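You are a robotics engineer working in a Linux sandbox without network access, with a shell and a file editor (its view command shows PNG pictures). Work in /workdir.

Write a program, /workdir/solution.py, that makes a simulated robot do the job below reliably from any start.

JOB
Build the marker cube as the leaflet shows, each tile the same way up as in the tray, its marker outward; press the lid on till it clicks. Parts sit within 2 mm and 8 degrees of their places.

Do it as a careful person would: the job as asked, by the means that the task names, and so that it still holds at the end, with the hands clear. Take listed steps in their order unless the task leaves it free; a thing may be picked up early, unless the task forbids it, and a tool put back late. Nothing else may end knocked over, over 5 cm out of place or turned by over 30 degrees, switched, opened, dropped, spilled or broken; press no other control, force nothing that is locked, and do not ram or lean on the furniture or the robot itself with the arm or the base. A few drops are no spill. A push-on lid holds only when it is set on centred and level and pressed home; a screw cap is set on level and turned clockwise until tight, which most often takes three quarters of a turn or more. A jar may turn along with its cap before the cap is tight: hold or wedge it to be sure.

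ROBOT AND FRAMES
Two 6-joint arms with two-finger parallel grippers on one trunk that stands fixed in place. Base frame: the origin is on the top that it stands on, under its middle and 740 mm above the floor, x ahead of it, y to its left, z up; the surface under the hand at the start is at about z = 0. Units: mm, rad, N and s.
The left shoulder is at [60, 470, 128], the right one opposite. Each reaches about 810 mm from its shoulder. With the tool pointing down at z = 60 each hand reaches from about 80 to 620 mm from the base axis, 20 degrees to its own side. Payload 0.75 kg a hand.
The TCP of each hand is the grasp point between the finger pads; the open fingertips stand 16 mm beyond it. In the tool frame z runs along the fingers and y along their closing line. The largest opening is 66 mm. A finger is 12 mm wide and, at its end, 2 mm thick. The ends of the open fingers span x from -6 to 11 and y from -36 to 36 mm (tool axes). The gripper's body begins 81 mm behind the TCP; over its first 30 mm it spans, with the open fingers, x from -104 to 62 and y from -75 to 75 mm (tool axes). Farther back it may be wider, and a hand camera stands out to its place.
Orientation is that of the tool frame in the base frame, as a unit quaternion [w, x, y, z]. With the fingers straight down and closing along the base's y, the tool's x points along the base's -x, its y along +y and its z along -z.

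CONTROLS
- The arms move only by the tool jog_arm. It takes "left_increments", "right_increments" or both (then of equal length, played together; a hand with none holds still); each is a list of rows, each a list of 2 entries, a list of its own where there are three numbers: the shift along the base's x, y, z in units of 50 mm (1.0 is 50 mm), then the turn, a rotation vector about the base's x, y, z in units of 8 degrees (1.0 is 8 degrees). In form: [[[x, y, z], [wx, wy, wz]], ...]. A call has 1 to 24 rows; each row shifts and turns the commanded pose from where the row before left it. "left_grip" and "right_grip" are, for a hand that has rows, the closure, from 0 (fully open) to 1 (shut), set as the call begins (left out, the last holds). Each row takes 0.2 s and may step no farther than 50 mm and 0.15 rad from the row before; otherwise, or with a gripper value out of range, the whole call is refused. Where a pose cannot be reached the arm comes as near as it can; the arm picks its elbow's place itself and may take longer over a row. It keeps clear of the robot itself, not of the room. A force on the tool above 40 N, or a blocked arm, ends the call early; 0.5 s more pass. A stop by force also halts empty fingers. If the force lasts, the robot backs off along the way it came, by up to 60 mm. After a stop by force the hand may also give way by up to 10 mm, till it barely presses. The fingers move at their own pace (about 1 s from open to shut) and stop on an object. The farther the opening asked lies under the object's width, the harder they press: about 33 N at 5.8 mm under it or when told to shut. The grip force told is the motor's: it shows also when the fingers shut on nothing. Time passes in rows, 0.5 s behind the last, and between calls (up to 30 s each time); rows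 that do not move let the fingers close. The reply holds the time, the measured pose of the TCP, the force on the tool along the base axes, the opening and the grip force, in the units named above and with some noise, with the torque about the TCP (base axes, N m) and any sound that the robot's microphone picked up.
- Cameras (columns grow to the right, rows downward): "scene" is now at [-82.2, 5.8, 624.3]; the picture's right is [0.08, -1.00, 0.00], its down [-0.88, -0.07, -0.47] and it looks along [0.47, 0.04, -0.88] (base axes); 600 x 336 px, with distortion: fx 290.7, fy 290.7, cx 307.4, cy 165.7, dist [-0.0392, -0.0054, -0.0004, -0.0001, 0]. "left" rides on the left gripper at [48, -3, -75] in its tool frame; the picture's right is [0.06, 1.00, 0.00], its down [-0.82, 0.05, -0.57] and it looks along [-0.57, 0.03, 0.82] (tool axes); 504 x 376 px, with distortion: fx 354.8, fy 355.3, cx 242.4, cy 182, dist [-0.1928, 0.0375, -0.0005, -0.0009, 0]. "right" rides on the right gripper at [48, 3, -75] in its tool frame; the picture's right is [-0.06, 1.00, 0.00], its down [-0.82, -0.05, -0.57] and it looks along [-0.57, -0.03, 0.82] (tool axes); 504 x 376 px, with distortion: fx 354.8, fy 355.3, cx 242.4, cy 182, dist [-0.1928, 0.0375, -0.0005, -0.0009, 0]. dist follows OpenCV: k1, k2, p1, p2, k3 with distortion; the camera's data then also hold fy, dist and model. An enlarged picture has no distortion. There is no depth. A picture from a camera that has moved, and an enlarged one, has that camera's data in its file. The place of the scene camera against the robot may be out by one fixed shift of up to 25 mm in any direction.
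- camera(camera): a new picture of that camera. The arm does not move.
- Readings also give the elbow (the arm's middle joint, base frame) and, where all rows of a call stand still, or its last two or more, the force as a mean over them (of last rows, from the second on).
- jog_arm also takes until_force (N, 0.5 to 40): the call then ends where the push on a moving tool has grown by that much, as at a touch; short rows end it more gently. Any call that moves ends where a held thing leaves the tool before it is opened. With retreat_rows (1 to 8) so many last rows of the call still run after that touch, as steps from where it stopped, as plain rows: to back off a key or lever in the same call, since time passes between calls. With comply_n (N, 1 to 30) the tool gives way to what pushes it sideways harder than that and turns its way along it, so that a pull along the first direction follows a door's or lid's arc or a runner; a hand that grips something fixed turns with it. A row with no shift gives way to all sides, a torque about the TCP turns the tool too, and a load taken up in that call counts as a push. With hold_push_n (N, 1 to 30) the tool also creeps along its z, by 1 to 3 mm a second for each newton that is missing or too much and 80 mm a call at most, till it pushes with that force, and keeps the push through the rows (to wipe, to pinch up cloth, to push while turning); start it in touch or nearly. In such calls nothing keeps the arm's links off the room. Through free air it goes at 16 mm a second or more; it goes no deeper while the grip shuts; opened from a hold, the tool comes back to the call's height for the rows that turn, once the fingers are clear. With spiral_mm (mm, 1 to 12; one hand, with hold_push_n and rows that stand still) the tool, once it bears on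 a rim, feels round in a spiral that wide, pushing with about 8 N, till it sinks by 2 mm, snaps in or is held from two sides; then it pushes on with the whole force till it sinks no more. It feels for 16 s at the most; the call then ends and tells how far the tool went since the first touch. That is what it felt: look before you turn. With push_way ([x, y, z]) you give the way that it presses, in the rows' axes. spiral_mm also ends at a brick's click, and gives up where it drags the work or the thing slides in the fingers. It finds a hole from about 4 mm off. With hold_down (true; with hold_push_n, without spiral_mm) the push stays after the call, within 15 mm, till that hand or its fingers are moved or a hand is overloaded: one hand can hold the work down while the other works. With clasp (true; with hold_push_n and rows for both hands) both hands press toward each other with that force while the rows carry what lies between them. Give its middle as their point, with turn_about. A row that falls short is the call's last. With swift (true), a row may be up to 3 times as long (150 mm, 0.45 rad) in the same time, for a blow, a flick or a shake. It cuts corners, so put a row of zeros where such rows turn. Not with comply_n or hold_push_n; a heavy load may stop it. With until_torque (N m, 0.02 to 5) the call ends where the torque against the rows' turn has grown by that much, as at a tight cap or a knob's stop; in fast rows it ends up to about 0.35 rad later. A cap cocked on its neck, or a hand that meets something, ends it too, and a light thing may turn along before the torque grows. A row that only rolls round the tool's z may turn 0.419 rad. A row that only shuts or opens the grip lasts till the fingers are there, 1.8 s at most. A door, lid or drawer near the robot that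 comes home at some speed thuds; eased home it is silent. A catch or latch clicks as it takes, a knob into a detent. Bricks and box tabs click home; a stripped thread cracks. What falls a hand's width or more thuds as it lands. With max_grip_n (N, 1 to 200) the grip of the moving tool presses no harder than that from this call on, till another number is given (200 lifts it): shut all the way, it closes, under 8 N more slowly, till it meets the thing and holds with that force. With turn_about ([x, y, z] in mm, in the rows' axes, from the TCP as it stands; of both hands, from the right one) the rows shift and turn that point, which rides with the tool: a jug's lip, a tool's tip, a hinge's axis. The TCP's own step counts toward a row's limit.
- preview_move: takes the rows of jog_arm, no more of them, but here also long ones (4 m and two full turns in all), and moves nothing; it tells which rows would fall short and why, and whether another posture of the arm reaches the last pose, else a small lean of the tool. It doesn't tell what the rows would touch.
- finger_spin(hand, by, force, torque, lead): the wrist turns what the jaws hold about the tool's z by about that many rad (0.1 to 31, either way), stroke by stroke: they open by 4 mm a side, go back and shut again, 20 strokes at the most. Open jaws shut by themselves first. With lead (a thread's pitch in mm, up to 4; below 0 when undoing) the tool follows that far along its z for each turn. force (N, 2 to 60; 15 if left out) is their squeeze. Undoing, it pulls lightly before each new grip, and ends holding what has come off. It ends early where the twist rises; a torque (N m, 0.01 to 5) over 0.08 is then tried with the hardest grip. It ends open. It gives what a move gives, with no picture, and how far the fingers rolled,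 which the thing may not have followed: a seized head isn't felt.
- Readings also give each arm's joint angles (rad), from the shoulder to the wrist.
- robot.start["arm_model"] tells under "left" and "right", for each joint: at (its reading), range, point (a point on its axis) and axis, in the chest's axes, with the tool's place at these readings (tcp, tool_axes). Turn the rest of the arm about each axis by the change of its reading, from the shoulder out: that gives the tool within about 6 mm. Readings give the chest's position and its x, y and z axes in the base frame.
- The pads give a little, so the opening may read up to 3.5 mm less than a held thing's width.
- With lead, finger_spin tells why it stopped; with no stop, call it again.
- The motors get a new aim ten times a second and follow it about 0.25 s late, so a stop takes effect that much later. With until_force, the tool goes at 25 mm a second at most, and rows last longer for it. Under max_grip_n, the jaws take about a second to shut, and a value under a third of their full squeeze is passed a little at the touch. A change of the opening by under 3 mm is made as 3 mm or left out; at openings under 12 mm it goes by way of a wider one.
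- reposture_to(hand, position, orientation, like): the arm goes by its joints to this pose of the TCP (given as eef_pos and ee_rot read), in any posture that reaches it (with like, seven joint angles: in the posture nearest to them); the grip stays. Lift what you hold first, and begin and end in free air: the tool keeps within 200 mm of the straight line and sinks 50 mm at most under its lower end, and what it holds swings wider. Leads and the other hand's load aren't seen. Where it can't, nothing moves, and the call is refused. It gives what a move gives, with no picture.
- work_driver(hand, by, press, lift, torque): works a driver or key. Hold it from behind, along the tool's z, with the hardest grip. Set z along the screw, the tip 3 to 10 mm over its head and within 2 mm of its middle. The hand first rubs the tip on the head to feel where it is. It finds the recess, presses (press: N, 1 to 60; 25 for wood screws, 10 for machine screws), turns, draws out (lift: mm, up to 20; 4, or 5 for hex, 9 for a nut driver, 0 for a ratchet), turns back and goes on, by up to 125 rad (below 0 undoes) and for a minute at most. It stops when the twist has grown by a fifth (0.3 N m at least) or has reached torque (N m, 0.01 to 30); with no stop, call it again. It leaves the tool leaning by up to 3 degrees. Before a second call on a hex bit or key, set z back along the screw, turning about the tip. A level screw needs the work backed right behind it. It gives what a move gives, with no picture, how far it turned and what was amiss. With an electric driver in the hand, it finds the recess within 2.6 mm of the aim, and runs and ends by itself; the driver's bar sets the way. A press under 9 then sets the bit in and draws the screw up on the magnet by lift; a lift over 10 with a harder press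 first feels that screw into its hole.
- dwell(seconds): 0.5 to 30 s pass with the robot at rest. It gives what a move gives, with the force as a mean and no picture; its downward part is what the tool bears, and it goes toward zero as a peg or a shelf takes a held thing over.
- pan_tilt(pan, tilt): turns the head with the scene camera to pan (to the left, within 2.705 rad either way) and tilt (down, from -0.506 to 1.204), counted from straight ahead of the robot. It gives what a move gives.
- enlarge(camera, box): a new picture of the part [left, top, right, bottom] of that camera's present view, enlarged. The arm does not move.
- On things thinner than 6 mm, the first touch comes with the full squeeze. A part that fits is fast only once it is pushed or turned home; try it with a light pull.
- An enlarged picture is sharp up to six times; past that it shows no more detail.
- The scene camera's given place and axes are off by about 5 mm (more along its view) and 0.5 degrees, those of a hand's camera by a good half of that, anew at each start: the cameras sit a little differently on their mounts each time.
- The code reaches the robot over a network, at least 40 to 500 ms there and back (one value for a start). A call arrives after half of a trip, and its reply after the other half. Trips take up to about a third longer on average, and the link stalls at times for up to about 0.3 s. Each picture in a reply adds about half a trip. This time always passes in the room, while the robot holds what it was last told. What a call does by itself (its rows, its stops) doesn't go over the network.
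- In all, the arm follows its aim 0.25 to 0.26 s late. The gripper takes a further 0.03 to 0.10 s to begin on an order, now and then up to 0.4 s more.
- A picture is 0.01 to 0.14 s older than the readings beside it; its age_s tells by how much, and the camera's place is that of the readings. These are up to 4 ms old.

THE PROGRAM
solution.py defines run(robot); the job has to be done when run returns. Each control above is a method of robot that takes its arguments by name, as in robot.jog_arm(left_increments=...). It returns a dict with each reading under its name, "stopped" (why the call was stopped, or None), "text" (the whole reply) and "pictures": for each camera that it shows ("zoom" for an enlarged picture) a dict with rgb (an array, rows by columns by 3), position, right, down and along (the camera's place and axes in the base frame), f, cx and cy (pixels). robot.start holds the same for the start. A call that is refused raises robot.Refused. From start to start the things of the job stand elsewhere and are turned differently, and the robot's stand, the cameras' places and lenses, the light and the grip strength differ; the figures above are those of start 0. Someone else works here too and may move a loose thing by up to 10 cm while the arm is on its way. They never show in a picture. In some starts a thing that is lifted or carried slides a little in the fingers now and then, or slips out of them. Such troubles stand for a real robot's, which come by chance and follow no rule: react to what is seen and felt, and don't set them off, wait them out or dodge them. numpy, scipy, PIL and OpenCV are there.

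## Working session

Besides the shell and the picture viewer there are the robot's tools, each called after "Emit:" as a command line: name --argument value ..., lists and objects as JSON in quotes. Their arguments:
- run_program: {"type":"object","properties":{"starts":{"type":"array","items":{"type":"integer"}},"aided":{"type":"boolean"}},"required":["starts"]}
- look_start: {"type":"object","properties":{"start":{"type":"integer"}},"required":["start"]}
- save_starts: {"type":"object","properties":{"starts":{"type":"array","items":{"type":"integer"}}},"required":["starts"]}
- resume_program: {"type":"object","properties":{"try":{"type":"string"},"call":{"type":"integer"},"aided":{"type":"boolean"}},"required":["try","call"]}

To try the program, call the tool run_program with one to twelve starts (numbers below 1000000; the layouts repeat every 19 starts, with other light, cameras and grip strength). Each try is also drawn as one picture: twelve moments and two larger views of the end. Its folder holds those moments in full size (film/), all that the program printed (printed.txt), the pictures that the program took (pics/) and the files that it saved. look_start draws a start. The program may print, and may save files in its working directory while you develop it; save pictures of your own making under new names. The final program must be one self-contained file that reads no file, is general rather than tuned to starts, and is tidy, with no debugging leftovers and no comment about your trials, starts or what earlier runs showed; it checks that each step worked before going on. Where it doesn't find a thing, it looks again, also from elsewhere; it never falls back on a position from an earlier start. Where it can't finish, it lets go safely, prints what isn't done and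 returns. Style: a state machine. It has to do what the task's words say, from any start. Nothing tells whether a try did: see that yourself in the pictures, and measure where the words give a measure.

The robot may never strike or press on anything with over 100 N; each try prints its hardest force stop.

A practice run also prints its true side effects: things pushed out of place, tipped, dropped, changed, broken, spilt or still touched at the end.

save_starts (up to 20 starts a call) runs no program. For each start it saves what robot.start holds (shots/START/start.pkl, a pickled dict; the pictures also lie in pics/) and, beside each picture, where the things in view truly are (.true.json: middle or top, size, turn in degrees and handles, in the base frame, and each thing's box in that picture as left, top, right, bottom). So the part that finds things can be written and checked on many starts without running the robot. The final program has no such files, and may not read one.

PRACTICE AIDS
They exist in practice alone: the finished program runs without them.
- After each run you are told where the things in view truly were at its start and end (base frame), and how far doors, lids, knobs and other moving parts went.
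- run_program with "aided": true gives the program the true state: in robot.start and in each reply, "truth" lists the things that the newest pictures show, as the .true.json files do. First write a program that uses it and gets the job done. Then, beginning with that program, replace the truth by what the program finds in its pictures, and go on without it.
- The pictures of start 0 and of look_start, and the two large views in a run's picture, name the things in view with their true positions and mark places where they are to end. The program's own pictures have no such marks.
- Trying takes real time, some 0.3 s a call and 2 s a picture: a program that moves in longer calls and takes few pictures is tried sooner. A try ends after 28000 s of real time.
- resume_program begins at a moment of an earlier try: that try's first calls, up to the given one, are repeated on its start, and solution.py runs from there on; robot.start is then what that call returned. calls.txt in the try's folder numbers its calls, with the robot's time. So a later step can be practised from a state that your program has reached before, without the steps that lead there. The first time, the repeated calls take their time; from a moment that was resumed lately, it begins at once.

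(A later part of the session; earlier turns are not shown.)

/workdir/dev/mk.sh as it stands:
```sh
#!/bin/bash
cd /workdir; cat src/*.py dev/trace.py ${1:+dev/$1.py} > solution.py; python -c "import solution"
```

```bash
cd /workdir; cat src/35_parts.py
```

```text
# ---------------------------------------------------------------------------------------------
# The parts. A place is a part's pose in the frame, whose -y side is the front of the cube.
# A grasp is the tool's pose in the part.
# ---------------------------------------------------------------------------------------------

FRAME = Frame()
MAT = Colour(175, 28, 0.17)
HOLDER = Block(box_corners((-23, -5, 0), (23, 5, 7)))
GRIPPER_BODY = Block(box_corners((-104, -75, -140), (66, 75, -62)))
ROBOT_FEET = [box_corners((-150, -50, 0), (45, 50, 1)), box_corners((-100, 350, 0), (190, 600, 60)),
              box_corners((-100, -600, 0), (190, -350, 60))]


def fingertips_at(point, yaw=0, pitch=0):
    """The tool's pose with its fingertips at a point, from above or pitched about the closing line."""
    return shift(*point) @ turn("z", yaw) @ turn("y", pitch) @ DOWN @ shift(*-Fingers.TIP)


def tool_yaw(tool):
    """The yaw of a tool, told from its closing line, whatever its pitch."""
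    return yaw_of(tool @ turn("z", 90)) - 90


def from_above(grasp):
    """Whether a part that is held so can be brought to its place."""
    return angle_between(grasp[:3, 2], -UP) < 30


class Part:
    """What the parts share. Entry is the height of a part's origin where it first meets the frame."""
    CLICKS = False
    SPINS = (0,)

    def __init__(self, name, colour, shape, place):
        self.name, self.colour, self.shape, self.place = name, colour, shape, place
        self.upset = False    # whether it may rest otherwise than it was laid out

    def attitudes(self, levels=(2,)):
        """The poses that it may rest in; one that has tumbled has its lowest corner at one of the levels."""
        turns = [turn("z", yaw) @ turn("x", tilt) @ turn("y", spin)
                 for yaw in range(0, 360, 15) for tilt in range(0, 91, 15) for spin in self.SPINS if self.upset]
        return self.upright() + [shift(z=level - self.lowest(T)) @ T for T in turns for level in levels]

    def lowest(self, T):
        return apply(T, self.shape.corners)[:, 2].min()

    def resting_height(self, T):
        """Of the part's middle, if it rests on the table turned as at T."""
        T = self.upright()[0] if T[2, 2] > 0.95 else shift(z=2 - self.lowest(T)) @ T
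        return apply(T, self.shape.centre)[2]

    def turned(self, axis, degrees=180):
        return about(self.shape.centre, turn(axis, degrees))

    def identify(self, view, T):
        """Of the poses with this outline, the one that the part's faces show, or None."""
        rated = [(self.likeness(view, T @ symmetry), T @ symmetry) for symmetry in self.symmetries()]
        likeness, T = max(rated, key=lambda item: item[0])
        return T if likeness > 0 else None

    def pinches(self, T):
        """Grasps that only lift the part where it has tumbled to, each with a cost."""
        grasps, up = [], T[2, :3]
        for (point, line, depth), pitch in itertools.product(self.pinch_lines(up), (0, -0.4, 0.4)):
            if abs(line @ up) < 0.7:
                along = rotation(pitch * line) @ unit(line * (line @ up) - up)
                tip = point + along * min(depth, ((self.shape.corners - point) @ along).max() - 0.5)
                tip += up * max(0, (self.shape.corners @ up).min() + 0.5 + 5 * abs(pitch) - tip @ up)
                grasps += [(pose(np.c_[np.cross(y, along), y, along], tip) @ shift(*-Fingers.TIP), 8 + 4 * abs(pitch))
                           for y in (line, -line)]
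        return [(grasp, cost) for grasp, cost in grasps if not from_above(grasp)]

    def places(self, grasp):
        return [self.place]

    def corners_in(self, grasp):
        """The part's corners in the tool frame."""
        return apply(inverse(grasp), self.shape.corners)

    def width(self, grasp):
        return np.ptp(self.corners_in(grasp)[:, 1])

    def finger_gap(self, grasp):
        return min(round(self.width(grasp)) + (14 if from_above(grasp) else 10), FULL_OPENING)

    def sweep(self, grasp):
        """Points on the gripper as it closes, in the part."""
        return apply(grasp, np.vstack([gripper_skin(self.finger_gap(grasp)), gripper_skin(round(self.width(grasp)))]))

    def outline(self, T):
        """The corners that span what can be seen of the part where it rests."""
        return self.shape.corners

    def covers(self, T):
        return []

    def top(self):
        """Points on the part's top that have its colour."""
        return self.shape.corners[self.shape.corners[:, 2] > 0] * [0.86, 0.86, 1]

    def shows_colour(self, view, points):
        """The share of the points that have the part's colour. Glare shifts the hue."""
        points = points[view.sees(points)]
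        if len(points) == 0:
            return 0.0
        colours = view.colours(points)
        return self.colour.matches(colours, np.where(colours.max(axis=1) > 240, 0.5, 1)).mean()


class RingPart(Part):
    SQUEEZE, ENTRY, PLAY = 18, Frame.PIN_TOP, 0.7
    LEAD_IN, MOST_TILT = 3.8, 25
    PRESS_OPENING, PUSHES = 14, (6,)

    def __init__(self, name, colour, colour_key, height, level, chips=False):
        super().__init__(name, colour, Ring(height, colour_key), shift(z=level))
        self.chips = chips

    def upright(self):
        return [shift(z=2)]

    def symmetries(self):
        return [np.eye(4), self.turned("x")]

    def likeness(self, view, T):
        """Chips belong on the top. A plain ring is taken the way up that it is nearer to."""
        facing = unit(apply(inverse(T), view.eye) - self.shape.centre)[2]
        if not self.chips or abs(facing) < 0.25:
            return 1 + (T[2, 2] > -0.2)
        circle = self.top() * [0.75, 0.75, facing > 0]
        return (self.shows_colour(view, apply(T, circle)) < 0.8) == (facing > 0)

    def grasps(self):
        return [(fingertips_at((0, 0, 2.5), yaw), 0) for yaw in range(0, 360, 15)]

    def pinch_lines(self, up):
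        """Each as a point, the closing line through it and how far the fingertips go beyond it."""
        level = unit(np.cross(up, UP) + [1e-3, 0, 0])
        return [(self.shape.centre, UP, -4)] + [(self.shape.centre, apply(turn("z", yaw), level), 3) for yaw in (0, 45, 90, 135)]

    def places(self, grasp):
        """The fingers have to pass between the posts."""
        return [self.place @ turn("z", yaw - tool_yaw(grasp)) for yaw in (0, 90, 180, 270)]

    def release_height(self, grasp):
        return max(26, self.place[2, 3] + 2)


class MarkedPart(Part):
    """A plate with a marker, whose 25 cells are the bits of a number, row by row, 1 for white."""
    SQUEEZE, PLAY, LEAD_IN = 25, 0.5, 2.5

    def __init__(self, name, colour, shape, place, marker):
        super().__init__(name, colour, shape, place)
        self.marker = (marker >> np.arange(25)[::-1] & 1).reshape(5, 5)

    def likeness(self, view, T):
        """2 where the marker is read, 1 where the side in view is marked or plain as it should be."""
        cells = read_marker(view, self.shape, T)
        if cells is not None and np.count_nonzero(cells != self.marker) <= 2:
            return 2
        marked = apply(inverse(T @ self.shape.face), view.eye)[2] > 0
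        middle = apply(T if marked else T @ self.turned(self.FLIP), 0.8 * self.shape.cells() + 0.2 * self.shape.face[:3, 3])
        return int((self.shows_colour(view, middle) < 0.6) == marked)


class TilePart(MarkedPart):
    ENTRY, MOST_TILT = Frame.HEIGHT, 12
    PRESS_OPENING, PUSHES = 14, (6,)
    SPINS, FLIP = (0, 45, 90, 135), "z"

    def __init__(self, name, colour, colour_key, side, marker):
        shape = Plate((-19.5, -2, 0), (19.5, 2, 44), 1.2, colour_key, shift(0, -2.28, 22.5) @ turn("x", 90), 2.96, 2.6)
        super().__init__(name, colour, shape, turn("z", 90 * side) @ shift(0, -Frame.SLOT, Frame.BASE), marker)

    def upright(self):
        return [shift(z=4) @ turn("z", yaw) for yaw in range(0, 360, 10)]

    def symmetries(self):
        return [np.eye(4), *map(self.turned, "zyx")]

    def outline(self, T):
        return box_corners((-19.5, -2, 7 * len(self.covers(T))), (19.5, 2, 44))

    def covers(self, T):
        return [(HOLDER, T)] if T[2, 2] > 0.98 else []

    def grasps(self):
        """By the side edges, best with the camera before the marker. A pitched tool reaches farther."""
        return [(fingertips_at((0, 0, z), yaw, pitch), cost + abs(pitch) / 8 + (z - 27) / 2)
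                for yaw, cost in ((90, 0), (-90, 3)) for pitch in (0, -10, 10, -20) for z in (27, 36)]

    def pinch_lines(self, up):
        x, y, z = np.eye(3)
        return [(self.shape.centre, z, 3), (10 * z, x, 3), (self.shape.centre, y, -11)]

    def top(self):
        return np.linspace((-14, 0, 44), (14, 0, 44), 9)

    def release_height(self, grasp):
        lowest = apply(grasp, gripper_skin(round(self.width(grasp))))[:, 2].min()
        return max(self.place[2, 3], Frame.HEIGHT + 2 - lowest)


class LidPart(MarkedPart):
    ENTRY, MOST_TILT = Frame.HEIGHT + 7.5, 6
    PRESS_OPENING, PUSHES, CLICKS = 0, (13, 17, 22, 29), True
    FLIP = "x"

    def __init__(self, name, colour, colour_key, marker):
        shape = Plate((-28, -28, 0), (28, 28, 6), 1.2, colour_key, shift(z=6.2), 4.34, 3.9)
        super().__init__(name, colour, shape, shift(z=Frame.HEIGHT), marker)

    def upright(self):
        return [shift(z=10) @ turn("z", yaw) for yaw in range(0, 90, 6)]

    def symmetries(self):
        return [flip @ turn("z", yaw) for flip in (np.eye(4), self.turned("x")) for yaw in (0, 90, 180, 270)]

    def likeness(self, view, T):
        """Only the marker tells which side is the front."""
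        return super().likeness(view, T) - self.shape.faces(apply(inverse(T), view.eye))

    def grasps(self):
        """Off the middle, so that the camera looks past the lid onto the frame."""
        return [(turn("z", yaw) @ fingertips_at((-13, 0, z)), cost)
                for yaw in (0, 90, 180, 270) for z, cost in ((-2, 0), (1.5, 1))]

    def pinch_lines(self, up):
        return [(self.shape.centre, line, 3) for line in np.eye(3)[:2]]

    def release_height(self, grasp):
        return self.place[2, 3]


def cube_of(parts):
    return Cube(FRAME, [(part.shape, part.place) for part in parts])


def leaflet_steps():
    """The parts in the leaflet's order, each with its colour and its step in RGB against the surroundings."""
    return [RingPart("brass ballast", Colour(39, 12, 0.5), (1, 0.5, -1.5), height=14, level=6),
            RingPart("rubber damper", Colour(10, 10, 0.5), (1, -1, 0), height=9, level=20),
            RingPart("motion sensor", Colour(274, 32, 0.2), (0.3, -1, 0.7), height=10, level=29, chips=True),
            TilePart("red tile", Colour(4, 12, 0.5), (1, -1, 0), side=0, marker=0x0BC1AAC),
            TilePart("green tile", Colour(125, 27, 0.3), (-0.5, 1, -0.7), side=1, marker=0x193D153),
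            TilePart("yellow tile", Colour(44, 11, 0.5), (0.5, 0.5, -1), side=2, marker=0x05B2F89),
            TilePart("orange tile", Colour(22, 9, 0.5), (1, -0.3, -0.7), side=3, marker=0x126E876),
            LidPart("lid", Colour(221, 15, 0.4), (-1, -0.3, 1.3), marker=0x0E89768)]


# ---------------------------------------------------------------------------------------------
# Finding things
# ---------------------------------------------------------------------------------------------

def beyond_mat(view):
    """The pixels above the mat's first appearance in their column: the leaflet and the raised arms."""
    mat = MAT.matches(view.rgb).astype(np.uint8)
    return np.cumsum(cv2.morphologyEx(mat, cv2.MORPH_OPEN, np.ones((5, 3), np.uint8)), axis=0) == 0


def find_leaflet(view):
    """The leaflet as an obstacle that leans away from the robot."""
    sheets = patches(beyond_mat(view) & (view.rgb.min(axis=2) > 0.7 * np.median(view.rgb.max(axis=2))), 500)
    if not sheets:
        return []
    foot = view.at_height(max(sheets, key=cv2.contourArea)[:, 0], 0)
    return [(Block(np.vstack([foot, foot + [170, 0, 260]])), np.eye(4))]


def covered_by(view, points, margin=0):
    """The pixels within the points' outline, grown by a margin of pixels."""
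    outline = cv2.convexHull(view.project(points).clip(-5000, 5000).astype(np.int32))
    mask = cv2.fillConvexPoly(np.zeros(view.rgb.shape[:2], np.uint8), outline, 1)
    return cv2.polylines(mask, [outline], True, 1, 2 * int(margin) + 1) > 0


def uncovered(view, things):
    """The pixels outside the robot's feet and some things, which are (shape, pose) pairs."""
    outlines = ROBOT_FEET + [apply(T, shape.corners) for shape, T in things]
    return ~np.any([covered_by(view, corners) for corners in outlines], axis=0)


def dark_spots(view, area, count):
    """Where the picture is darkest over about the frame's size, as points at half its height."""
    shade = view.rgb.max(axis=2).astype(np.float32)
    darkness = np.clip(1.5 - 2 * shade / np.median(shade), 0, 1) * area
    size = 56 * view.scale(view.at_height(view.size / 2, 25))
    darkness = cv2.GaussianBlur(darkness, (0, 0), 0.3 * size)
    spots = []
    while len(spots) < count and darkness.max() > 0.1:
        pixel = cv2.minMaxLoc(darkness)[3]
        spots.append(view.at_height(pixel, 25))
        cv2.circle(darkness, pixel, int(0.8 * size), 0, -1)
    return spots


def on_table(view, T, point, height):
    """The pose moved along the line of sight, till a point of it is at a height."""
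    point = apply(T, point)
    return shift(*view.at_height(view.project(point), height) - point) @ T


def best_frame(view, cube, guesses, reach, blockers=()):
    """The frame's pose and quality, from several guesses."""
    fits = []
    for T in search(view, cube, guesses, reach, blockers)[:3]:
        fits.append(track(view, cube, T, 8, 4, blockers))
        if fits[-1][1] > 0.6:
            break
    return max(fits, key=lambda item: item[1])


def sightings(view, part, attitudes, area=True):
    """Poses that explain the patches of a part's colour, as (score, pose), the best first."""
    mask = part.colour.matches(view.rgb) & area
    found = []
    for patch in patches(mask, 60 * view.scale(view.at_height(view.size / 2, 0)) ** 2):
        inside = cv2.fillConvexPoly(np.zeros(mask.shape, np.uint8), patch.astype(np.int32), 1) > 0
        purity = part.colour.matches(view.rgb[inside & mask], strictness=2).mean()
        for attitude in attitudes:
            T, overlap = lay_on_patch(view, part.outline(attitude), attitude, patch)
            found.append((overlap + 0.15 * (purity - 1), T))
    return sorted(found, key=lambda item: -item[0])


def recognise(view, part, attitudes, near, within):
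    """The pose of a part that rests near a point, or None."""
    best, best_quality = None, 0.55
    close = [(score, T) for score, T in sightings(view, part, attitudes)
             if score > 0.45 and np.linalg.norm((apply(T, part.shape.centre) - near)[:2]) < within]
    for score, guess in close[:25 if part.upset else 5]:
        T = part.identify(view, track(view, part.shape, guess, 8, 6, part.covers(guess))[0])
        if T is not None:
            T, quality = fit(view, part.shape, T, (4, 4), 1.0, part.covers(T))
            if quality * score ** 0.25 > best_quality:
                best, best_quality = T, quality * score ** 0.25
    return best


def sharp_edges(view, part, T):
    """How near each pixel is to sharp edges (0 to 1), but for those of a part at T."""
    scale = view.scale(T[:3, 3])
    shade = np.log(view.rgb.astype(np.float32) + 20)
    fine, coarse = (cv2.GaussianBlur(shade, (0, 0), k * max(0.7, 0.35 * scale)) for k in (1, 2))
    own = covered_by(view, apply(T, part.shape.corners), 2.5 * scale)
    return cv2.GaussianBlur(np.clip(abs(fine - coarse).max(axis=2) / 0.04 - 0.5, 0, 1) * ~own, (0, 0), 3.5 * scale)


def clutter(view, edges, part, T, grasp):
    """How much lies where the open fingers will come down beside a part at T, from 0 to 1."""
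    reach = np.linspace(part.width(grasp) / 2 + 2, part.finger_gap(grasp) / 2 + 4, 5)
    points = apply(T @ grasp, list(itertools.product((-3, 1, 6, 10), np.r_[reach, -reach], (10, 16))))
    pixels = view.project(points[view.sees(points)]).astype(int)
    return edges[pixels[:, 1], pixels[:, 0]].max() if len(pixels) > 40 else 0.3
```

```bash
cd /workdir; sed -n 1,290p src/40_job.py
```

```text
# ---------------------------------------------------------------------------------------------
# The job
# ---------------------------------------------------------------------------------------------

class State(enum.Enum):
    PREPARE = enum.auto()        # calibrate the hand cameras, clear the head's view
    SURVEY = enum.auto()         # find the frame and the next part
    PLAN = enum.auto()           # choose a hand and a grasp
    SIGHT_FRAME = enum.auto()    # tie that hand's readings to the head's view
    APPROACH = enum.auto()       # bring the open fingers over the part
    GRASP = enum.auto()          # take it and lift it
    HAND_OVER = enum.auto()      # pass a part that had tumbled to the other hand, the right way up
    CARRY = enum.auto()          # bring it over the frame
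    ENGAGE = enum.auto()         # start it onto the pin, into its slots or into the frame's top
    RELEASE = enum.auto()        # lower it and let go
    INSPECT = enum.auto()        # see whether it sits at its place
    PRESS = enum.auto()          # push it home
    RECOVER = enum.auto()        # get clear after a setback
    FINISH = enum.auto()         # let go, park and report
    DONE = enum.auto()


WORK_AREA = box_corners((-10, -330, 0), (350, 350, 1))
CARRY_HEIGHT = 66.0     # of the lowest point of the fingers and their load
HOVER = 17.0            # above its entry, where a part arrives
MAST_CLEARANCE = 150.0  # this far ahead, the gripper can turn freely
MEETING = (240, 0, 190)  # where one hand passes a part to the other
LEVELS = (2, 16, 30, 43, 55)  # that a dropped part may rest on, from the table to the top of the frame
MOST_SETBACKS = 8       # for one part
MOST_PRESSES = 4


def park_pose(hand):
    """Out of the head's view, and so far ahead that the elbow does not stand out beyond the shoulder."""
    return shift(280, 330 * hand.sign, 230) @ DOWN


def lookouts(hand):
    """Poses from which a hand's camera overlooks the table, across it and along it."""
    return [park_pose(hand) @ turn("z", 105 * hand.sign), shift(160, 150 * hand.sign, 230) @ DOWN]


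def awkwardness(hand, tool):
    """A cost for a turned wrist and for a stretched arm, which moves less exactly."""
    stretch = np.linalg.norm(hand.chain.stretch(tool))
    return angle_between(tool[:3, 0], DOWN[:3, 0]) / 120 + max(0, stretch - 480) / 50 + max(0, stretch - EASY_STRETCH) / 6


def route(hand, start, goal, load=()):
    """The poses that lead up from the start, across in front of the mast and down to the goal."""
    def raised(T):
        lowest = apply(T, np.vstack([gripper_skin(0), *load]))[:, 2].min()
        return T if lowest > CARRY_HEIGHT - 1 else shift(z=CARRY_HEIGHT - lowest) @ T

    def ahead(T):
        return T if short or T[0, 3] > MAST_CLEARANCE else shift(x=MAST_CLEARANCE - T[0, 3]) @ T

    short = np.linalg.norm((goal - start)[:2, 3]) < 50 and turn_between(start, goal) < 20
    between = [raised(start), ahead(raised(start)), ahead(raised(goal)), raised(goal)]
    poses = [start, *(T if T is start or T is goal else hand.chain.leaned(T) for T in between), goal]
    return [T for T, before in zip(poses[1:], poses) if not np.allclose(T, before)]


class Job:
    def __init__(self, robot):
        self.link = Link(robot)
        self.head = Head(self.link)
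        self.hands = [Hand(self.link, side) for side in ("left", "right")]
        self.to_do, self.fitted = leaflet_steps(), []
        self.state, self.failed, self.setbacks = State.PREPARE, None, 0
        self.leaflet = []       # (shape, pose), if it has been seen
        self.others = []        # (shape, pose) of the parts that come later
        self.grasps = []        # (grasp, cost) for the part where it rests
        self.missed = []        # the tool's poses in the grasps that failed
        self.presses = 0
        self.lifted = False     # whether the part has been taken up
        self.hand = None        # the hand at work
        self.overview = None    # the frame's pose as the head sees it
        self.frame = None       # the frame's pose as the hand at work finds it
        self.source = None      # the part's pose where it rests
        self.grasp_pose = None  # the tool's pose in the part
        self.meeting = None     # for a hand-over: the part's pose in it, and the other hand's grasp
        self.place = None       # the part's place in the frame

    def run(self):
        while self.state is not State.DONE:
            try:
                self.state = getattr(self, self.state.name.lower())()
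            except (Setback, self.link.robot.Refused) as setback:
                print(f"{self.state.name.lower()}: {setback}")
                self.setbacks += 1
                self.failed, self.state = self.state, State.RECOVER if self.setbacks < MOST_SETBACKS else State.FINISH

    @property
    def part(self):
        return self.to_do[0]

    @property
    def cube(self):
        return cube_of(self.fitted)

    @property
    def landmarks(self):
        return [(Block(1.1 * FRAME.corners), self.overview), *self.leaflet]

    @property
    def holding(self):
        return self.hand is not None and self.hand.holding

    def other(self, hand):
        return self.hands[hand is self.hands[0]]

    def goal(self, height):
        """The tool's pose that puts the held part over its place, with its origin at this height."""
        return self.frame @ shift(z=height - self.place[2, 3]) @ self.place @ self.grasp_pose

    def load(self):
        return [self.part.corners_in(self.grasp_pose)] if self.holding else []

    def go(self, goal, **options):
        self.hand.travel(*route(self.hand, self.hand.tool, goal, self.load()), **options)

    def park(self, *hands):
        for hand in hands:
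            if np.linalg.norm((hand.tool - park_pose(hand))[:3, 3]) > 40:
                hand.travel(*route(hand, hand.tool, park_pose(hand), self.load() if hand.holding else []))
                hand.synchronise(hand.commanded_pose)

    # States

    def prepare(self):
        for hand in self.hands:
            calibrated = hand.calibrate(self.link.robot.start["pictures"][hand.side])
            hand.travel(shift(200, hand.tool[1, 3], 230) @ DOWN, park_pose(hand), onward=True)
            hand.synchronise(park_pose(hand))
            if not calibrated:
                hand.calibrate(self.link.call("camera", camera=hand.side)["pictures"][hand.side])
        return State.SURVEY

    def survey(self):
        self.park(*self.hands)
        self.head.turn_to(0, 1.2)
        view = self.head.look(WORK_AREA)
        self.leaflet = self.leaflet or find_leaflet(view)
        if not self.seek(self.find_frame, view):
            raise Setback("the frame is not to be seen")
        area = self.head.table(view, self.landmarks)
        self.others = [(part.shape, T) for part in self.to_do[1:]
                       for _, T in sightings(view, part, part.attitudes(), area)[:1]]
        if self.holding or not self.link.clicked and self.seek(self.find_part, view):
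            return State.PLAN
        self.part.upset = True
        if not self.lifted:
            raise Setback(f"the {self.part.name} is not to be seen")
        self.frame = self.hand.own(self.overview)
        return State.INSPECT

    def seek(self, finder, view):
        """Tries a finder on the head's picture, then on pictures from elsewhere, till it succeeds."""
        views = itertools.chain([(self.head, view)], self.head.look_round(), self.look_with_hands())
        found = any(itertools.starmap(finder, views))
        self.park(*self.hands)
        return found

    def look_with_hands(self):
        for hand in () if self.holding else self.hands:
            for T in lookouts(hand):
                if hand.can_travel(T):
                    hand.travel(T, **hand.closure(FULL_OPENING))
                    yield hand, hand.look()
            self.park(*self.hands)

    def find_frame(self, camera, view):
        spots = dark_spots(view, camera.table(view, self.leaflet), 3)
        spots += [] if self.overview is None else [self.overview[:3, 3]]
        cubes = [self.cube] + [cube_of(self.fitted + [self.part])] * self.lifted
        found = []
        for spot, cube in itertools.product(spots, cubes):
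            guesses = [shift(*spot[:2]) @ turn("z", yaw) for yaw in range(0, 360, 6)]
            T, quality = best_frame(view, cube, guesses, 20)
            if view.sees(apply(T, FRAME.corners)).all():
                found.append((quality, T))
                if quality > 0.58:
                    break
        quality, T = max(found, key=lambda item: item[0], default=(0, None))
        if quality > 0.45:
            T = on_table(view, self.facing_front(view, T), FRAME.centre, FRAME.centre[2])
            for hand in self.hands:
                hand.sighted = hand.sighted and np.linalg.norm((T - self.overview)[:2, 3]) < 12
            self.overview = shift(*T[:2, 3]) @ turn("z", yaw_of(T))
        return quality > 0.45

    def facing_front(self, view, T):
        """The quarter turn of the frame that the fitted tiles show; before that, its front faces the robot."""
        before = turn("z", -90) if self.overview is None else self.overview

        def likeness(T):
            tiles = [part for part in self.fitted if isinstance(part, TilePart)]
            colours = sum(tile.shows_colour(view, apply(T @ tile.place, tile.top())) for tile in tiles)
            return colours + 0.2 * T[:3, 0] @ before[:3, 0]

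        return max((T @ turn("z", yaw) for yaw in (0, 90, 180, 270)), key=likeness)

    def find_part(self, camera, view):
        """Looks closely at the likeliest patches of the part's colour."""
        part, tried = self.part, []
        for _, rough in sightings(view, part, part.attitudes(), camera.table(view, self.landmarks)):
            centre = apply(rough, part.shape.centre)
            beside_frame = abs(apply(inverse(self.overview), centre)[:2]).max() > FRAME.HALF + 6
            if beside_frame and len(tried) < 3 and all(np.linalg.norm(centre - other) > 25 for other in tried):
                tried.append(centre)
                close = camera.look(centre + box_corners((-50, -50, 0), (50, 50, 1)))
                T = recognise(close, part, part.attitudes(), centre, 20)
                if T is not None:
                    self.source = on_table(close, T, part.shape.centre, part.resting_height(T))
                    self.rate_grasps(close, T)
                    return True
        return False

    def rate_grasps(self, view, seen):
        """Rates the grasps by what is in the fingers' way; the part is seen at that pose in the picture."""
        part, edges, self.grasps = self.part, sharp_edges(view, self.part, seen), []
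        obstacles = [(self.cube, self.overview), *self.leaflet, *self.others]
        for grasp, cost in part.grasps() + part.pinches(self.source):
            tool = self.source @ grasp
            lean, room = angle_between(tool[:3, 2], -UP), clearance(apply(self.source, part.sweep(grasp)), obstacles)
            if lean < 50 and (room > -1 or not part.upset):
                low = np.interp(apply(tool, Fingers.TIP)[2], (9, 20), (1, 0))
                tried = sum(turn_between(tool, T) < 20 and np.linalg.norm((tool - T)[:3, 3]) < 25 for T in self.missed)
                cost += max(0, 10 - room) ** 2 / 10 + 20 * low * clutter(view, edges, part, seen, grasp) + 4 * tried
                self.grasps.append((grasp, cost + max(0, lean - 25) / 4 + 25 * low * max(0, abs(tool[2, 1]) - 0.08)))

    def plan(self):
        hand, self.grasp_pose, self.place, self.meeting = self.best_way()
        if self.holding:
            return State.HAND_OVER if self.meeting else State.CARRY
        self.hand = self.other(hand) if self.meeting and not self.other(hand).sighted else hand
        self.park(self.other(self.hand))
        return State.APPROACH if self.hand.sighted else State.SIGHT_FRAME

    def best_way(self):
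        """The hand, the grasp, the place and the meeting that are least awkward and can be reached."""
        part, options = self.part, []
        hands, grasps = ([self.hand], [(self.grasp_pose, 0)]) if self.holding else (self.hands, self.grasps)
        for hand, (grasp, cost) in itertools.product(hands, grasps):
            tool = hand.tool if self.holding else hand.own(self.source @ grasp)
            cost += awkwardness(hand, tool) + (not hand.sighted) / 4
            ways = self.deliveries(hand, grasp) if from_above(grasp) else self.meetings(hand, grasp)
            options += [(cost + more, hand, grasp, tool, *way) for more, *way in itertools.islice(ways, 4)]
        for _, hand, grasp, tool, goal, place, meeting in sorted(options, key=lambda option: option[0]):
            way = route(hand, hand.tool, tool) + route(hand, tool, goal, [part.corners_in(grasp)])
            if hand.chain.has_play(tool) and hand.chain.has_play(goal) and hand.can_travel(*way, shift(z=-HOVER) @ goal):
                return hand, grasp, place, meeting
        raise Setback(f"no hand can bring the {part.name} to its place")

    def deliveries(self, hand, grasp):
        """The ways to bring the part over the frame, as (cost, tool's pose, place, None); the best come first."""
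        ways = []
        for place in self.part.places(grasp):
            goal = hand.own(self.overview @ shift(z=self.part.ENTRY + HOVER - place[2, 3]) @ place @ grasp)
            ways.append((awkwardness(hand, goal), goal, place, None))
        return sorted(ways, key=lambda way: way[0])

    def meetings(self, giver, held):
        """The ways to offer the part to the other hand, as (cost, tool's pose, place, meeting); the best come first."""
        part, taker, ways = self.part, self.other(giver), []
        obstacles = [(Fingers(part.width(held)), held), (GRIPPER_BODY, held)]
        for grasp, cost in part.grasps():
            room = clearance(part.sweep(grasp), obstacles)
            across = swing(grasp[:3, 2] - held[:3, 2], (0, giver.sign, 0)) @ shift(*-part.shape.centre)
            more, goal, place, _ = self.deliveries(taker, grasp)[0]
            for roll in range(0, 360, 20) if room > 1.5 else ():
                T = shift(*MEETING) @ turn("y", roll) @ across
                if max((T @ held)[2, 2], (T @ grasp)[2, 2]) < 0.2:
                    strain = awkwardness(giver, T @ held) + awkwardness(taker, T @ grasp) + 2 * (T @ (held + grasp))[2, 2]
                    ways.append((cost + more + strain + 6 / room, T, grasp, goal, place))
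        for cost, T, grasp, goal, place in sorted(ways, key=lambda way: way[0])[:30]:
            if giver.chain.has_play(T @ held) and taker.chain.has_play(T @ grasp) and taker.chain.has_play(goal):
                yield cost, T @ held, place, (T, grasp)

    def sight_frame(self):
        hand = self.hand
        x, y = self.overview[:2, 3]
        self.go(hand.chain.leaned(shift(max(x - 30, 90), y, 150) @ DOWN), **hand.closure(FULL_OPENING))
        self.frame = self.overview
        self.locate_frame(hand.look(), 30)
        self.frame = hand.align(self.frame, self.overview)
        self.frame = hand.align(self.track_frame(self.overlook(0), 8), self.overview)
```

```bash
cd /workdir; sed -n 291,540p src/40_job.py
```

```text
        hand.offset, hand.sighted = self.frame[:3, 3] - self.overview[:3, 3], True
        return State.SURVEY if self.meeting else State.PLAN

    def overlook(self, yaw, height=80):
        """Brings the open hand to where it sees the whole frame, and takes a picture of that."""
        hand, tool = self.hand, shift(*self.frame[:3, 3]) @ turn("z", yaw) @ fingertips_at((-20, 0, height))
        self.go(hand.chain.leaned(shift(x=max(0, 90 - tool[0, 3])) @ tool), pace=20, **hand.closure(FULL_OPENING))
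        return hand.look(apply(self.frame, FRAME.corners))

    def locate_frame(self, view, spread, blockers=()):
        steps = (-spread, 0, spread)
        guesses = [shift(x, y, z) @ self.frame @ turn("z", yaw)
                   for x, y, z, yaw in itertools.product(steps, steps, (-6, 0, 6), (-5, 0, 5))]
        T, quality = best_frame(view, self.cube, guesses, 0.7 * spread, blockers)
        if quality < 0.5:
            raise Setback("the frame is not where it was")
        self.frame = T

    def track_frame(self, view, reach, blockers=()):
        T, quality = track(view, self.cube, self.frame, reach, 2, blockers)
        if quality < 0.5:
            raise Setback("the frame is not where it was")
        return T

    def approach(self):
        hand, part, grasp = self.hand, self.part, self.grasp_pose
        T, cube = hand.own(self.source), [(self.cube, hand.own(self.overview))]
        self.missed.append(self.source @ grasp)
        self.go(hand.chain.leaned(T @ grasp @ shift(15, 0, -60)), **hand.closure(part.finger_gap(grasp)))
        view, centre = hand.look(blockers=cube), apply(T, part.shape.centre)
        found = recognise(view, part, [T], centre, 20)
        if found is not None and turn_between(T, found) < 20:
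            hand.travel(found @ grasp @ shift(z=-22))
            view = hand.look(apply(found, part.shape.corners), cube)
            found, quality = track(view, part.shape, found, 6, 3, part.covers(found))
            if quality > 0.6:
                self.source = hand.shared(found)
                return State.GRASP
        found = recognise(view, part, part.attitudes(LEVELS), centre, 60)
        if found is None:
            raise Setback(f"the {part.name} is not where it was")
        return self.replan(view, found)

    def replan(self, view, T):
        """The hand's camera has found the part at a pose that the plan did not expect."""
        self.source = self.hand.shared(T)
        self.rate_grasps(view, T)
        self.setbacks += 1
        return State.PLAN if self.setbacks < MOST_SETBACKS else State.FINISH

    def grasp(self):
        hand, T = self.hand, self.hand.own(self.source)
        self.part.upset = True
        self.grasp_pose = self.take(hand, T, self.grasp_pose)
        self.missed.clear()
        self.lifted = True
        hand.travel(shift(*12 * (T[:3, 2] if T[2, 2] > 0.95 else UP)) @ hand.tool, pace=10)
        return State.HAND_OVER if self.meeting else State.CARRY

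    def take(self, hand, T, grasp):
        """Closes a hand on the part that it finds at T. Returns the grasp that it gets."""
        part, goal = self.part, T @ grasp
        hand.travel(goal @ shift(z=-1.5), pace=12)
        hand.settle(goal, Fingers.TIP)
        tool = hand.tool
        if np.linalg.norm(apply(tool, Fingers.TIP) - apply(goal, Fingers.TIP)) > 4:
            raise Setback(f"the fingers do not get to the {part.name}")
        hand.grip(0, max_grip_n=part.SQUEEZE, rest=3)
        if not hand.holding or not -4 < hand.opening - part.width(grasp) < 0.6:
            hand.let_go()
            raise Setback(f"the fingers hold something other than the {part.name}")
        return inverse(T) @ tool

    def hand_over(self):
        giver, taker, (T, grasp) = self.hand, self.other(self.hand), self.meeting
        self.go(T @ self.grasp_pose)
        try:
            T = self.close_in(taker, taker.own(giver.shared(giver.tool @ inverse(self.grasp_pose))), grasp)
            self.grasp_pose, self.hand = self.take(taker, T, grasp), taker
        finally:
            idle = self.other(self.hand)
            idle.let_go()
            idle.travel(idle.tool @ shift(z=-50), pace=15)
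            self.park(idle)
        return State.PLAN

    def close_in(self, taker, T, grasp):
        """Brings the open fingers before the part that the other hand offers at about T, and returns its pose."""
        part = self.part
        for distance, reach in ((70, 25), (45, 10), (22, 5)):
            taker.travel(T @ grasp @ shift(z=-distance), **taker.closure(part.finger_gap(grasp)))
            giving = T @ self.grasp_pose
            view = taker.look(None if reach > 10 else apply(T, part.shape.corners), [(Fingers(self.hand.opening), giving)])
            T, quality = track(view, part.shape, T, reach, 8, axis=giving[:3, 1])
            if quality < 0.5:
                raise Setback(f"the {part.name} is not in the fingers as it was")
        known = part.identify(view, T)
        if known is not None and not np.allclose(known, T):
            self.grasp_pose = inverse(known) @ T @ self.grasp_pose
            raise Setback(f"the {part.name} is held the other way round")
        return T

    def carry(self):
        hand = self.hand
        self.frame = hand.own(self.overview)
        self.go(self.goal(self.part.ENTRY + HOVER))
        view = hand.look()
        T = self.track_load(view)
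        self.locate_frame(view, 30 if self.failed is State.CARRY else 10, [(self.part.shape, T)])
        hand.offset = self.frame[:3, 3] - self.overview[:3, 3]
        return State.ENGAGE

    def track_load(self, view, blockers=()):
        """Sees how the part sits in the fingers now, and returns its pose."""
        fits = []
        for slide, reach, degrees in ((0, 2.5, 2), (3, 8, 20), (12, 6, 6)):
            guess = shift(z=-slide) @ self.hand.tool @ inverse(self.grasp_pose)
            fits.append(track(view, self.part.shape, guess, reach, degrees, blockers, self.hand.tool[:3, 1]))
            if fits[-1][1] > 0.78:
                break
        T, quality = max(fits, key=lambda item: item[1])
        if quality < 0.5:
            raise Setback(f"the {self.part.name} is not in the fingers as it was")
        self.grasp_pose = inverse(T) @ self.hand.tool
        return T

    def measure(self):
        """Looks at the held part and the frame; returns the part's pose in the frame."""
        held = apply(self.hand.tool, self.part.corners_in(self.grasp_pose))
        view = self.hand.look(np.vstack([held, apply(self.frame, FRAME.corners)]))
        T = self.track_load(view, [(FRAME, self.frame)])
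        self.frame = self.track_frame(view, 3, [(self.part.shape, T)])
        return inverse(self.frame) @ T

    def engage(self):
        hand, part = self.hand, self.part
        for _ in range(8):
            hand.travel(self.goal(part.ENTRY + 5), pace=10)
            self.measure()
            foot = inverse(self.grasp_pose)[:3, 3]
            hand.settle(self.goal(part.ENTRY), foot, part.PLAY, gap=4, tries=12)
            for _ in range(2):
                hand.stroke(self.goal(part.ENTRY - 6.5), foot)
                depth = part.ENTRY - self.measure()[2, 3]
                if depth > part.LEAD_IN:
                    return State.RELEASE
                if -1 < depth < 0.4 or hand.blocked:
                    break
        raise Setback(f"the {part.name} does not go in")

    def release(self):
        part = self.part
        self.hand.travel(self.goal(part.release_height(self.grasp_pose)), pace=7, onward=True)
        if part.ENTRY - self.measure()[2, 3] < part.LEAD_IN:
            raise Setback(f"the {part.name} sticks at the entry")
        self.hand.let_go()
        return State.INSPECT

    def inspect(self):
        part = self.part
        view = self.overlook(self.yaw_at_place(), 80 + 15 * (self.setbacks % 3))
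        T = self.find_at_place(view)
        if T is None:
            view.blockers.append((self.cube, self.frame))
            T = recognise(view, part, part.attitudes(LEVELS), self.frame[:3, 3], 60)
            if T is None:
                raise Setback(f"the {part.name} is not at its place")
        error = inverse(self.frame @ self.place) @ T
        tilt = angle_between(error[:3, 2], UP)
        if tilt > part.MOST_TILT or np.linalg.norm(error[:2, 3]) > 3:
            return self.replan(view, T)
        self.source = self.hand.shared(T)
        if not (self.presses and self.link.clicked if part.CLICKS else error[2, 3] < 1.8 and tilt < 6):
            return State.PRESS if self.presses < MOST_PRESSES else State.FINISH
        self.fitted.append(self.to_do.pop(0))
        self.setbacks, self.presses, self.failed, self.lifted, self.link.clicked = 0, 0, None, False, False
        return State.SURVEY if self.to_do else State.FINISH

    def yaw_at_place(self):
        return 0 if self.meeting else tool_yaw(self.frame @ self.place @ self.grasp_pose)

    def find_at_place(self, view):
        """The part's pose at or above its place: upright if the picture allows that, else cocked; or None."""
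        part = self.part
        frame, quality = track(view, self.cube, self.frame, 10, 2, [(part.shape, self.frame @ self.place)])
        if quality < 0.5:
            return None
        self.frame, others, seat = frame, [(FRAME, frame)], frame @ self.place
        self.hand.offset = frame[:3, 3] - self.overview[:3, 3]
        guesses = [seat @ shift(z=z) for z in np.arange(0, part.ENTRY - self.place[2, 3] + 1, 3)]
        upright = (fit(view, part.shape, T, ((0.1, 0.1, 3), 1), 1.8, others) for T in guesses)
        cocked = (track(view, part.shape, T, 5, 16, others, self.hand.tool[:3, 1]) for T in guesses[::-2])
        best, best_quality = None, 0.45
        for T, quality in itertools.chain(upright, cocked):
            if quality > best_quality and np.linalg.norm((inverse(seat) @ T)[:2, 3]) < 3 \
                    and part.shows_colour(view, apply(T, part.top())) > 0.5:
                best, best_quality = T, quality + 0.1
                if quality > 0.7:
                    break
        return best

    def press(self):
        hand, part = self.hand, self.part
        top = apply(hand.own(self.source), part.top().mean(axis=0))
        goal = hand.chain.leaned(fingertips_at(top, self.yaw_at_place()))
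        hand.travel(shift(z=max(16, CARRY_HEIGHT - top[2])) @ goal, pace=15)
        hand.grip(part.PRESS_OPENING, rest=3)
        hand.travel(shift(z=4) @ goal, pace=10)
        hand.settle(goal, Fingers.TIP, 1.5, gap=4, degrees=3)
        hand.push(part.PUSHES)
        self.presses += 1
        return State.INSPECT

    def recover(self):
        hand = self.hand
        if hand is not None:
            hand.travel(shift(z=10) @ hand.tool, pace=10)
            if not hand.holding:
                hand.let_go()
                if self.lifted and self.failed not in (State.INSPECT, State.SURVEY, State.RECOVER):
                    self.frame = hand.own(self.overview)
                    return State.INSPECT
        return State.SURVEY

    def finish(self):
        try:
            if self.holding:
                self.put_down()
            self.park(*self.hands)
        except (Setback, self.link.robot.Refused) as setback:
            print(f"finish: {setback}")
        print("not fitted: " + ", ".join(part.name for part in self.to_do) if self.to_do else "the cube is built")
        return State.DONE

    def put_down(self):
        """Sets the held part down where it was taken from."""
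        part, T = self.part, self.hand.own(self.source)
        tool = T @ self.grasp_pose
        if angle_between(tool[:3, 2], -UP) > 50:
            tool = shift(*T[:3, 3]) @ DOWN
        self.go(shift(z=part.lowest(T) + 2 - part.lowest(tool @ inverse(self.grasp_pose))) @ tool)
        self.hand.let_go()


def run(robot):
    Job(robot).run()
```

```bash
cd /workdir; cat dev/drop.py; cat dev/trace.py; cat dev/brief.py; cat dev/dt.py
```

```text
# ---- dev: drop injection ----
DROPPED=set(); _carry=Job.carry
def _dropping(self):
    part,hand=self.part,self.hand
    rng=np.random.default_rng([int(abs(self.link.robot.start['left_eef_pos'][0])*10) if 'left_eef_pos' in self.link.robot.start else 1,len(self.to_do),SEED])
    if part.name in DROPPED or rng.random()>SHARE: return _carry(self)
    DROPPED.add(part.name)
    self.frame=hand.own(self.overview); goal=self.goal(part.ENTRY+HOVER)
    mode=rng.choice(MODES)
    if mode=='frame': T=shift(*rng.normal(0,9,2),2)@goal
    else:
        t=rng.uniform(0.2,0.9); T=goal.copy(); T[:2,3]=(1-t)*hand.tool[:2,3]+t*goal[:2,3]; T[0,3]=max(T[0,3],150)
        if mode=='tilt':
            T=shift(rng.uniform(230,280),hand.sign*rng.uniform(40,150),90)@turn('x',-hand.sign*rng.uniform(35,80))@turn('z',rng.choice([0,90*hand.sign]))@DOWN
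    print('DROP',part.name,mode,desc(T))
    self.go(T); hand.grip(hand.opening+7,rest=5)
    raise Setback('dropped on purpose')
Job.carry=_dropping
_finish=Job.finish
def _skipping(self):
    if not self.to_do: return _finish(self)
    _print('GAVE UP',self.part.name); print('GAVE UP',self.part.name)
    rest=self.to_do[1:]; _finish(self)
    self.to_do=rest; self.setbacks,self.presses,self.failed,self.lifted,self.meeting=0,0,None,False,None
    return State.SURVEY if rest else State.DONE
Job.finish=_skipping
SEED,SHARE,MODES=0,1.0,['frame','route','tilt']
MOST_SETBACKS=6


# ---- dev trace ----
import pickle, time, sys
np.set_printoptions(suppress=True,precision=2,linewidth=220)
LOG=[]; JOB=[None]
_print=print; _TF=[]
def print(*a,**k):
    if not _TF: _TF.append(open('trace.txt','w'))
    _print(*a,**k,file=_TF[0],flush=True)
    if sys._getframe(1).f_code.co_name in('run','finish','experiment') or 'RESUME' in globals(): _print(*a,**k)
_call=Link.call
def _traced(self,control,**k):
    r=_call(self,control,**k)
    LOG.append(dict(name=control,args=k,reply=r,last={a:b for a,b in self.readings.items() if a!='pictures'},tracks=[]))
    extra=[l for l in r['text'].split('\n') if not l.startswith(('left','right','chest','head','clock','taken','every row'))and 'times; it has' not in l or 'reach,' in l or 'short' in l]
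    if r.get('stopped') or extra: print('   [%d %s]'%(len(LOG),control),r.get('stopped'),str(extra)[:400])
    return r
Link.call=_traced
class _P(pickle.Pickler):
    def persistent_id(self,o):
        if type(o).__name__ in('Ring','Plate','Frame','Fingers','Block','Cube'):
            if type(o).__name__=='Frame': return ('Frame',None)
            for part in ALLP:
                if part.shape is o: return ('part',part.name)
            return (type(o).__name__,dict(o.__dict__))
ALLP=[]
_steps=leaflet_steps
def leaflet_steps():
    ALLP[:]=_steps(); return list(ALLP)
def save_log(robot):
    with open('log.pkl','wb') as f: _P(f).dump(dict(start=robot.start,log=LOG,snaps=SNAPS))
def desc(T): return '%s yaw %.1f tilt %s'%(T[:3,3].round(2),yaw_of(T),np.degrees(np.cross(UP,T[:3,2]))[:2].round(1)) if T[2,2]>0.95 else '%s yaw %.0f up %s'%(T[:3,3].round(1),yaw_of(T),T[2,:3].round(2))
_track=track
def track(view,shape,guess,reach,degrees,blockers=(),axis=UP):
    T,q=_track(view,shape,guess,reach,degrees,blockers,axis)
    LOG[-1]['tracks'].append(dict(shape=shape,T=T,q=q,guess=guess,reach=reach,degrees=degrees,blockers=list(blockers),axis=axis,pose=view.pose,vb=view.blockers,by=sys._getframe(1).f_code.co_name))
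    by=sys._getframe(1).f_code.co_name
    if by in('approach','<genexpr>','close_in','find_at_place') or by in('track_load','track_frame') and q<0.7: print('      %d %s %s q %.2f %s'%(len(LOG),sys._getframe(1).f_code.co_name,type(shape).__name__,q,desc(T)))
    return T,q
_fit=fit
def fit(view,shape,guess,spread,reach,blockers=()):
    T,q=_fit(view,shape,guess,spread,reach,blockers)
    if sys._getframe(1).f_code.co_name=='<genexpr>' and sys._getframe(2).f_code.co_name=='find_at_place':
        LOG[-1]['tracks'].append(dict(shape=shape,T=T,q=q,guess=guess,reach=reach,degrees=0,blockers=list(blockers),pose=view.pose,vb=view.blockers,by='inspect'))
        print('      %d INSPECTED q %.2f colour %.2f %s'%(len(LOG),q,JOB[0].part.shows_colour(view,apply(T,JOB[0].part.top())),desc(inverse(JOB[0].frame@JOB[0].place)@T)))
    return T,q
SNAPS={}
def _plain(o,top=False):
    if isinstance(o,Link): return ('@link',)
    if isinstance(o,Part): return ('@part',o.name)
    if isinstance(o,State): return ('@state',o.name)
    if isinstance(o,Hand) and not top: return ('@hand',o.side)
    if isinstance(o,np.ndarray): return ('@img',o.shape) if o.ndim==3 and o.dtype==np.uint8 else o.copy()
    if isinstance(o,dict): return {k:({} if k=='gradients' else _plain(v)) for k,v in o.items()}
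    if isinstance(o,(list,tuple)): return type(o)(_plain(v) for v in o)
    if hasattr(o,'__dict__') and type(o).__name__ in globals(): return ('@obj',type(o).__name__,_plain(o.__dict__))
    return o
def _snapshot(job): return dict(upset=bool(job.to_do and job.part.upset),job=_plain(job.__dict__),hands=[_plain(h.__dict__) for h in job.hands],readings=_plain({k:v for k,v in job.link.readings.items() if k!='pictures'}))
def restore(robot,snap):
    link=Link(robot); parts={p.name:p for p in leaflet_steps()}; hands={s:object.__new__(Hand) for s in('left','right')}
    if 'left_eef_pos' not in robot.start: link.readings=snap['readings']
    def back(o):
        if isinstance(o,tuple) and o and isinstance(o[0],str) and o[0][:1]=='@':
            if o[0]=='@obj':
                x=object.__new__(globals()[o[1]]); x.__dict__.update(back(o[2])); return x
            return {'@link':lambda:link,'@part':lambda:parts[o[1]],'@state':lambda:State[o[1]],'@hand':lambda:hands[o[1]],'@img':lambda:np.zeros(o[1],np.uint8)}[o[0]]()
        if isinstance(o,dict): return {k:back(v) for k,v in o.items()}
        if isinstance(o,(list,tuple)): return type(o)(back(v) for v in o)
        return o
    for h in snap['hands']: hands[h['side']].__dict__.update(back(h))
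    for h in hands.values():
        if not hasattr(h.chain,'wrist'): h.chain.wrist=apply(inverse(h.chain.tool),h.chain.points[4]); h.chain.limits+=h.misreading[:,None]
    job=object.__new__(Job); job.__dict__.update(back(snap['job']))
    for k,v in DEFAULTS.items(): job.__dict__.setdefault(k,v)
    for h in hands.values():
        h.sign=1 if h.side=='left' else -1
        if not hasattr(h,'sighted'): h.sighted=h.offset is not None; h.offset=np.zeros(3) if h.offset is None else h.offset
    if 'lifted' not in snap['job']:
        job.lifted=job.state.name in('CARRY','ENGAGE','RELEASE','INSPECT','PRESS','RECOVER')
        if job.state.name in('GRASP','CARRY','ENGAGE','RELEASE','INSPECT','PRESS','RECOVER'): job.source=job.hand.shared(job.source)
    if job.to_do: job.part.upset=snap.get('upset',job.lifted)
    LOG.extend(dict(name='skipped',args={},reply={},tracks=[]) for _ in range(snap['n']))
    return job
DEFAULTS=dict(grasps=[],leaflet=[],others=[],missed=[],presses=0,failed=None,meeting=None)
def _wrap(name):
    f=getattr(Job,name)
    def g(self,*a,**k):
        JOB[0]=self
        if name.upper() in State.__members__: SNAPS[len(LOG)]=dict(_snapshot(self),n=len(LOG)); print('%d %s %s t=%.0f'%(len(LOG),name.upper(),self.to_do[0].name if self.to_do else '',self.link.readings['clock']))
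        r=f(self,*a,**k)
        if name=='measure': print('   %d in frame'%len(LOG),desc(inverse(self.place)@r),'z %.2f'%r[2,3],'F',self.hand.read('wrist_force'),'tip',apply(self.grasp_pose,Fingers.TIP))
        if name=="plan" and self.source is not None: print('   plan',self.hand.side,'MEET' if self.meeting else '','source',desc(self.source),'tool yaw %.0f'%yaw_of(self.source@self.grasp_pose@DOWN),'tip',apply(self.grasp_pose,Fingers.TIP),'place yaw %.0f'%yaw_of(self.overview@self.place@self.grasp_pose@DOWN),"pitch %.0f"%np.degrees(np.arcsin(self.grasp_pose[2,0])))
        return r
    setattr(Job,name,g)
for _n in [s.name.lower() for s in State if s is not State.DONE]+['measure']:
    if hasattr(Job,_n): _wrap(_n)
_settle=Arm.settle
def _s(self,goal,point,*a,**k):
    n=len(LOG); _settle(self,goal,point,*a,**k); print('   settle',len(LOG)-n,'left',apply(self.tool,point)-apply(goal,point))
Arm.settle=_s
_send=Arm.send
def _sd(self,commands,*a,**k):
    _send(self,commands,*a,**k); LOG[-1]['cmd']=self.command-self.misreading
Arm.send=_sd
def _show(name):
    f=globals()[name]
    def g(*a,**k):
        n=len(LOG[-1]['tracks']); r=f(*a,**k); qs=[round(t['q'],2) for t in LOG[-1]['tracks'][n:]]
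        if name=='recognise' or r[1]>0.5: print('      %d %s'%(len(LOG),name),qs,None if r is None else desc(r[0] if isinstance(r,tuple) else r))
        return r
    globals()[name]=g
_show('recognise'); _show('best_frame')
_run=run
def run(robot):
    try:
        if 'RESUME' in globals():
            import base64,zlib
            job=restore(robot,pickle.loads(zlib.decompress(base64.b64decode(RESUME))))
            globals().get('experiment',Job.run)(job)
        else: _run(robot)
    finally: save_log(robot)
"""brief.py RUNPREFIX: condensed printed.txt"""
import sys,glob,re,os
for d in sorted(glob.glob('/workdir/runs/%s*'%sys.argv[1]),key=lambda p:int(p.split('start')[-1])):
    print('=====',d.split('/')[-1]); prev=0
    for l in open(d+'/trace.txt' if os.path.exists(d+'/trace.txt') else d+'/printed.txt'):
        l=l.rstrip()
        if 'preview_move' in l: prev+=1; continue
        m=re.search(r'settle (\d+)',l)
        keep=re.match(r'[a-zA-Z]',l) or l.startswith('   [') or ' track_' in l or 'RECOVER' in l or (m and int(m.group(1))>6) or 'Traceback' in l
        if l.startswith('   plan'): keep=len(sys.argv)>2 or prev; l='   plan(%d refused) '%prev+re.sub(r'tilt \[.*?\]','',l[8:]); prev=0
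        if 'SURVEY' in l and len(sys.argv)>2: keep=True
        m=re.search(r'INSPECTED q (\S+) colour (\S+) \[(.*?)\]',l)
        if m:
            e=[float(v) for v in m.group(3).split()]; keep=float(m.group(1))<0.7 or float(m.group(2))<0.7 or max(abs(e[0]),abs(e[1]))>1.2 or e[2]>1.5
        if keep: print(l[:170])
"""dt.py RUN [part words]: trace of a drop run, condensed"""
import sys,re,glob
for d in sorted(glob.glob('/workdir/runs/%s*'%sys.argv[1])):
    print('=====',d.split('/')[-1]); prev=[]; cur=''; on=False
    for l in open(d+'/trace.txt'):
        l=l.rstrip()
        m=re.match(r'\d+ [A-Z_]+ (.*) t=',l)
        if m and m.group(1)!=cur: cur=m.group(1); on=False
        if l.startswith('DROP'): on=True
        if not on or len(sys.argv)>2 and not any(w in cur for w in sys.argv[2:]): continue
        if 'preview_move' in l:
            m=re.search(r"(\w+) hand would.*?\(row \d+: (.*?);",l); prev.append(m.group(1)[0]+':'+m.group(2)[-22:] if m else '?'); continue
        if prev: print('      refused',{k:prev.count(k) for k in set(prev)}); prev=[]
        if any(w in l for w in('INSPECTED','genexpr','in frame','RECOVER','RELEASE','best_frame')) or re.search('settle [0-5] ',l) or ' find_at_place Cube q 0.[6-9]' in l: continue
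        m=re.search(r'recognise \[(.*?)\]',l)
        if m:
            q=[float(x) for x in m.group(1).split(',') if x.strip()]; l=l.replace(m.group(1),'%d: %s'%(len(q),sorted(q)[::-1][:2]))
            if not q: continue
        print(l[:150])
```

```bash
cd /workdir; dev/mk.sh; rm -rf dev/src_028; cp -r src dev/src_028; wc -l solution.py
```

```text
1935 solution.py
```

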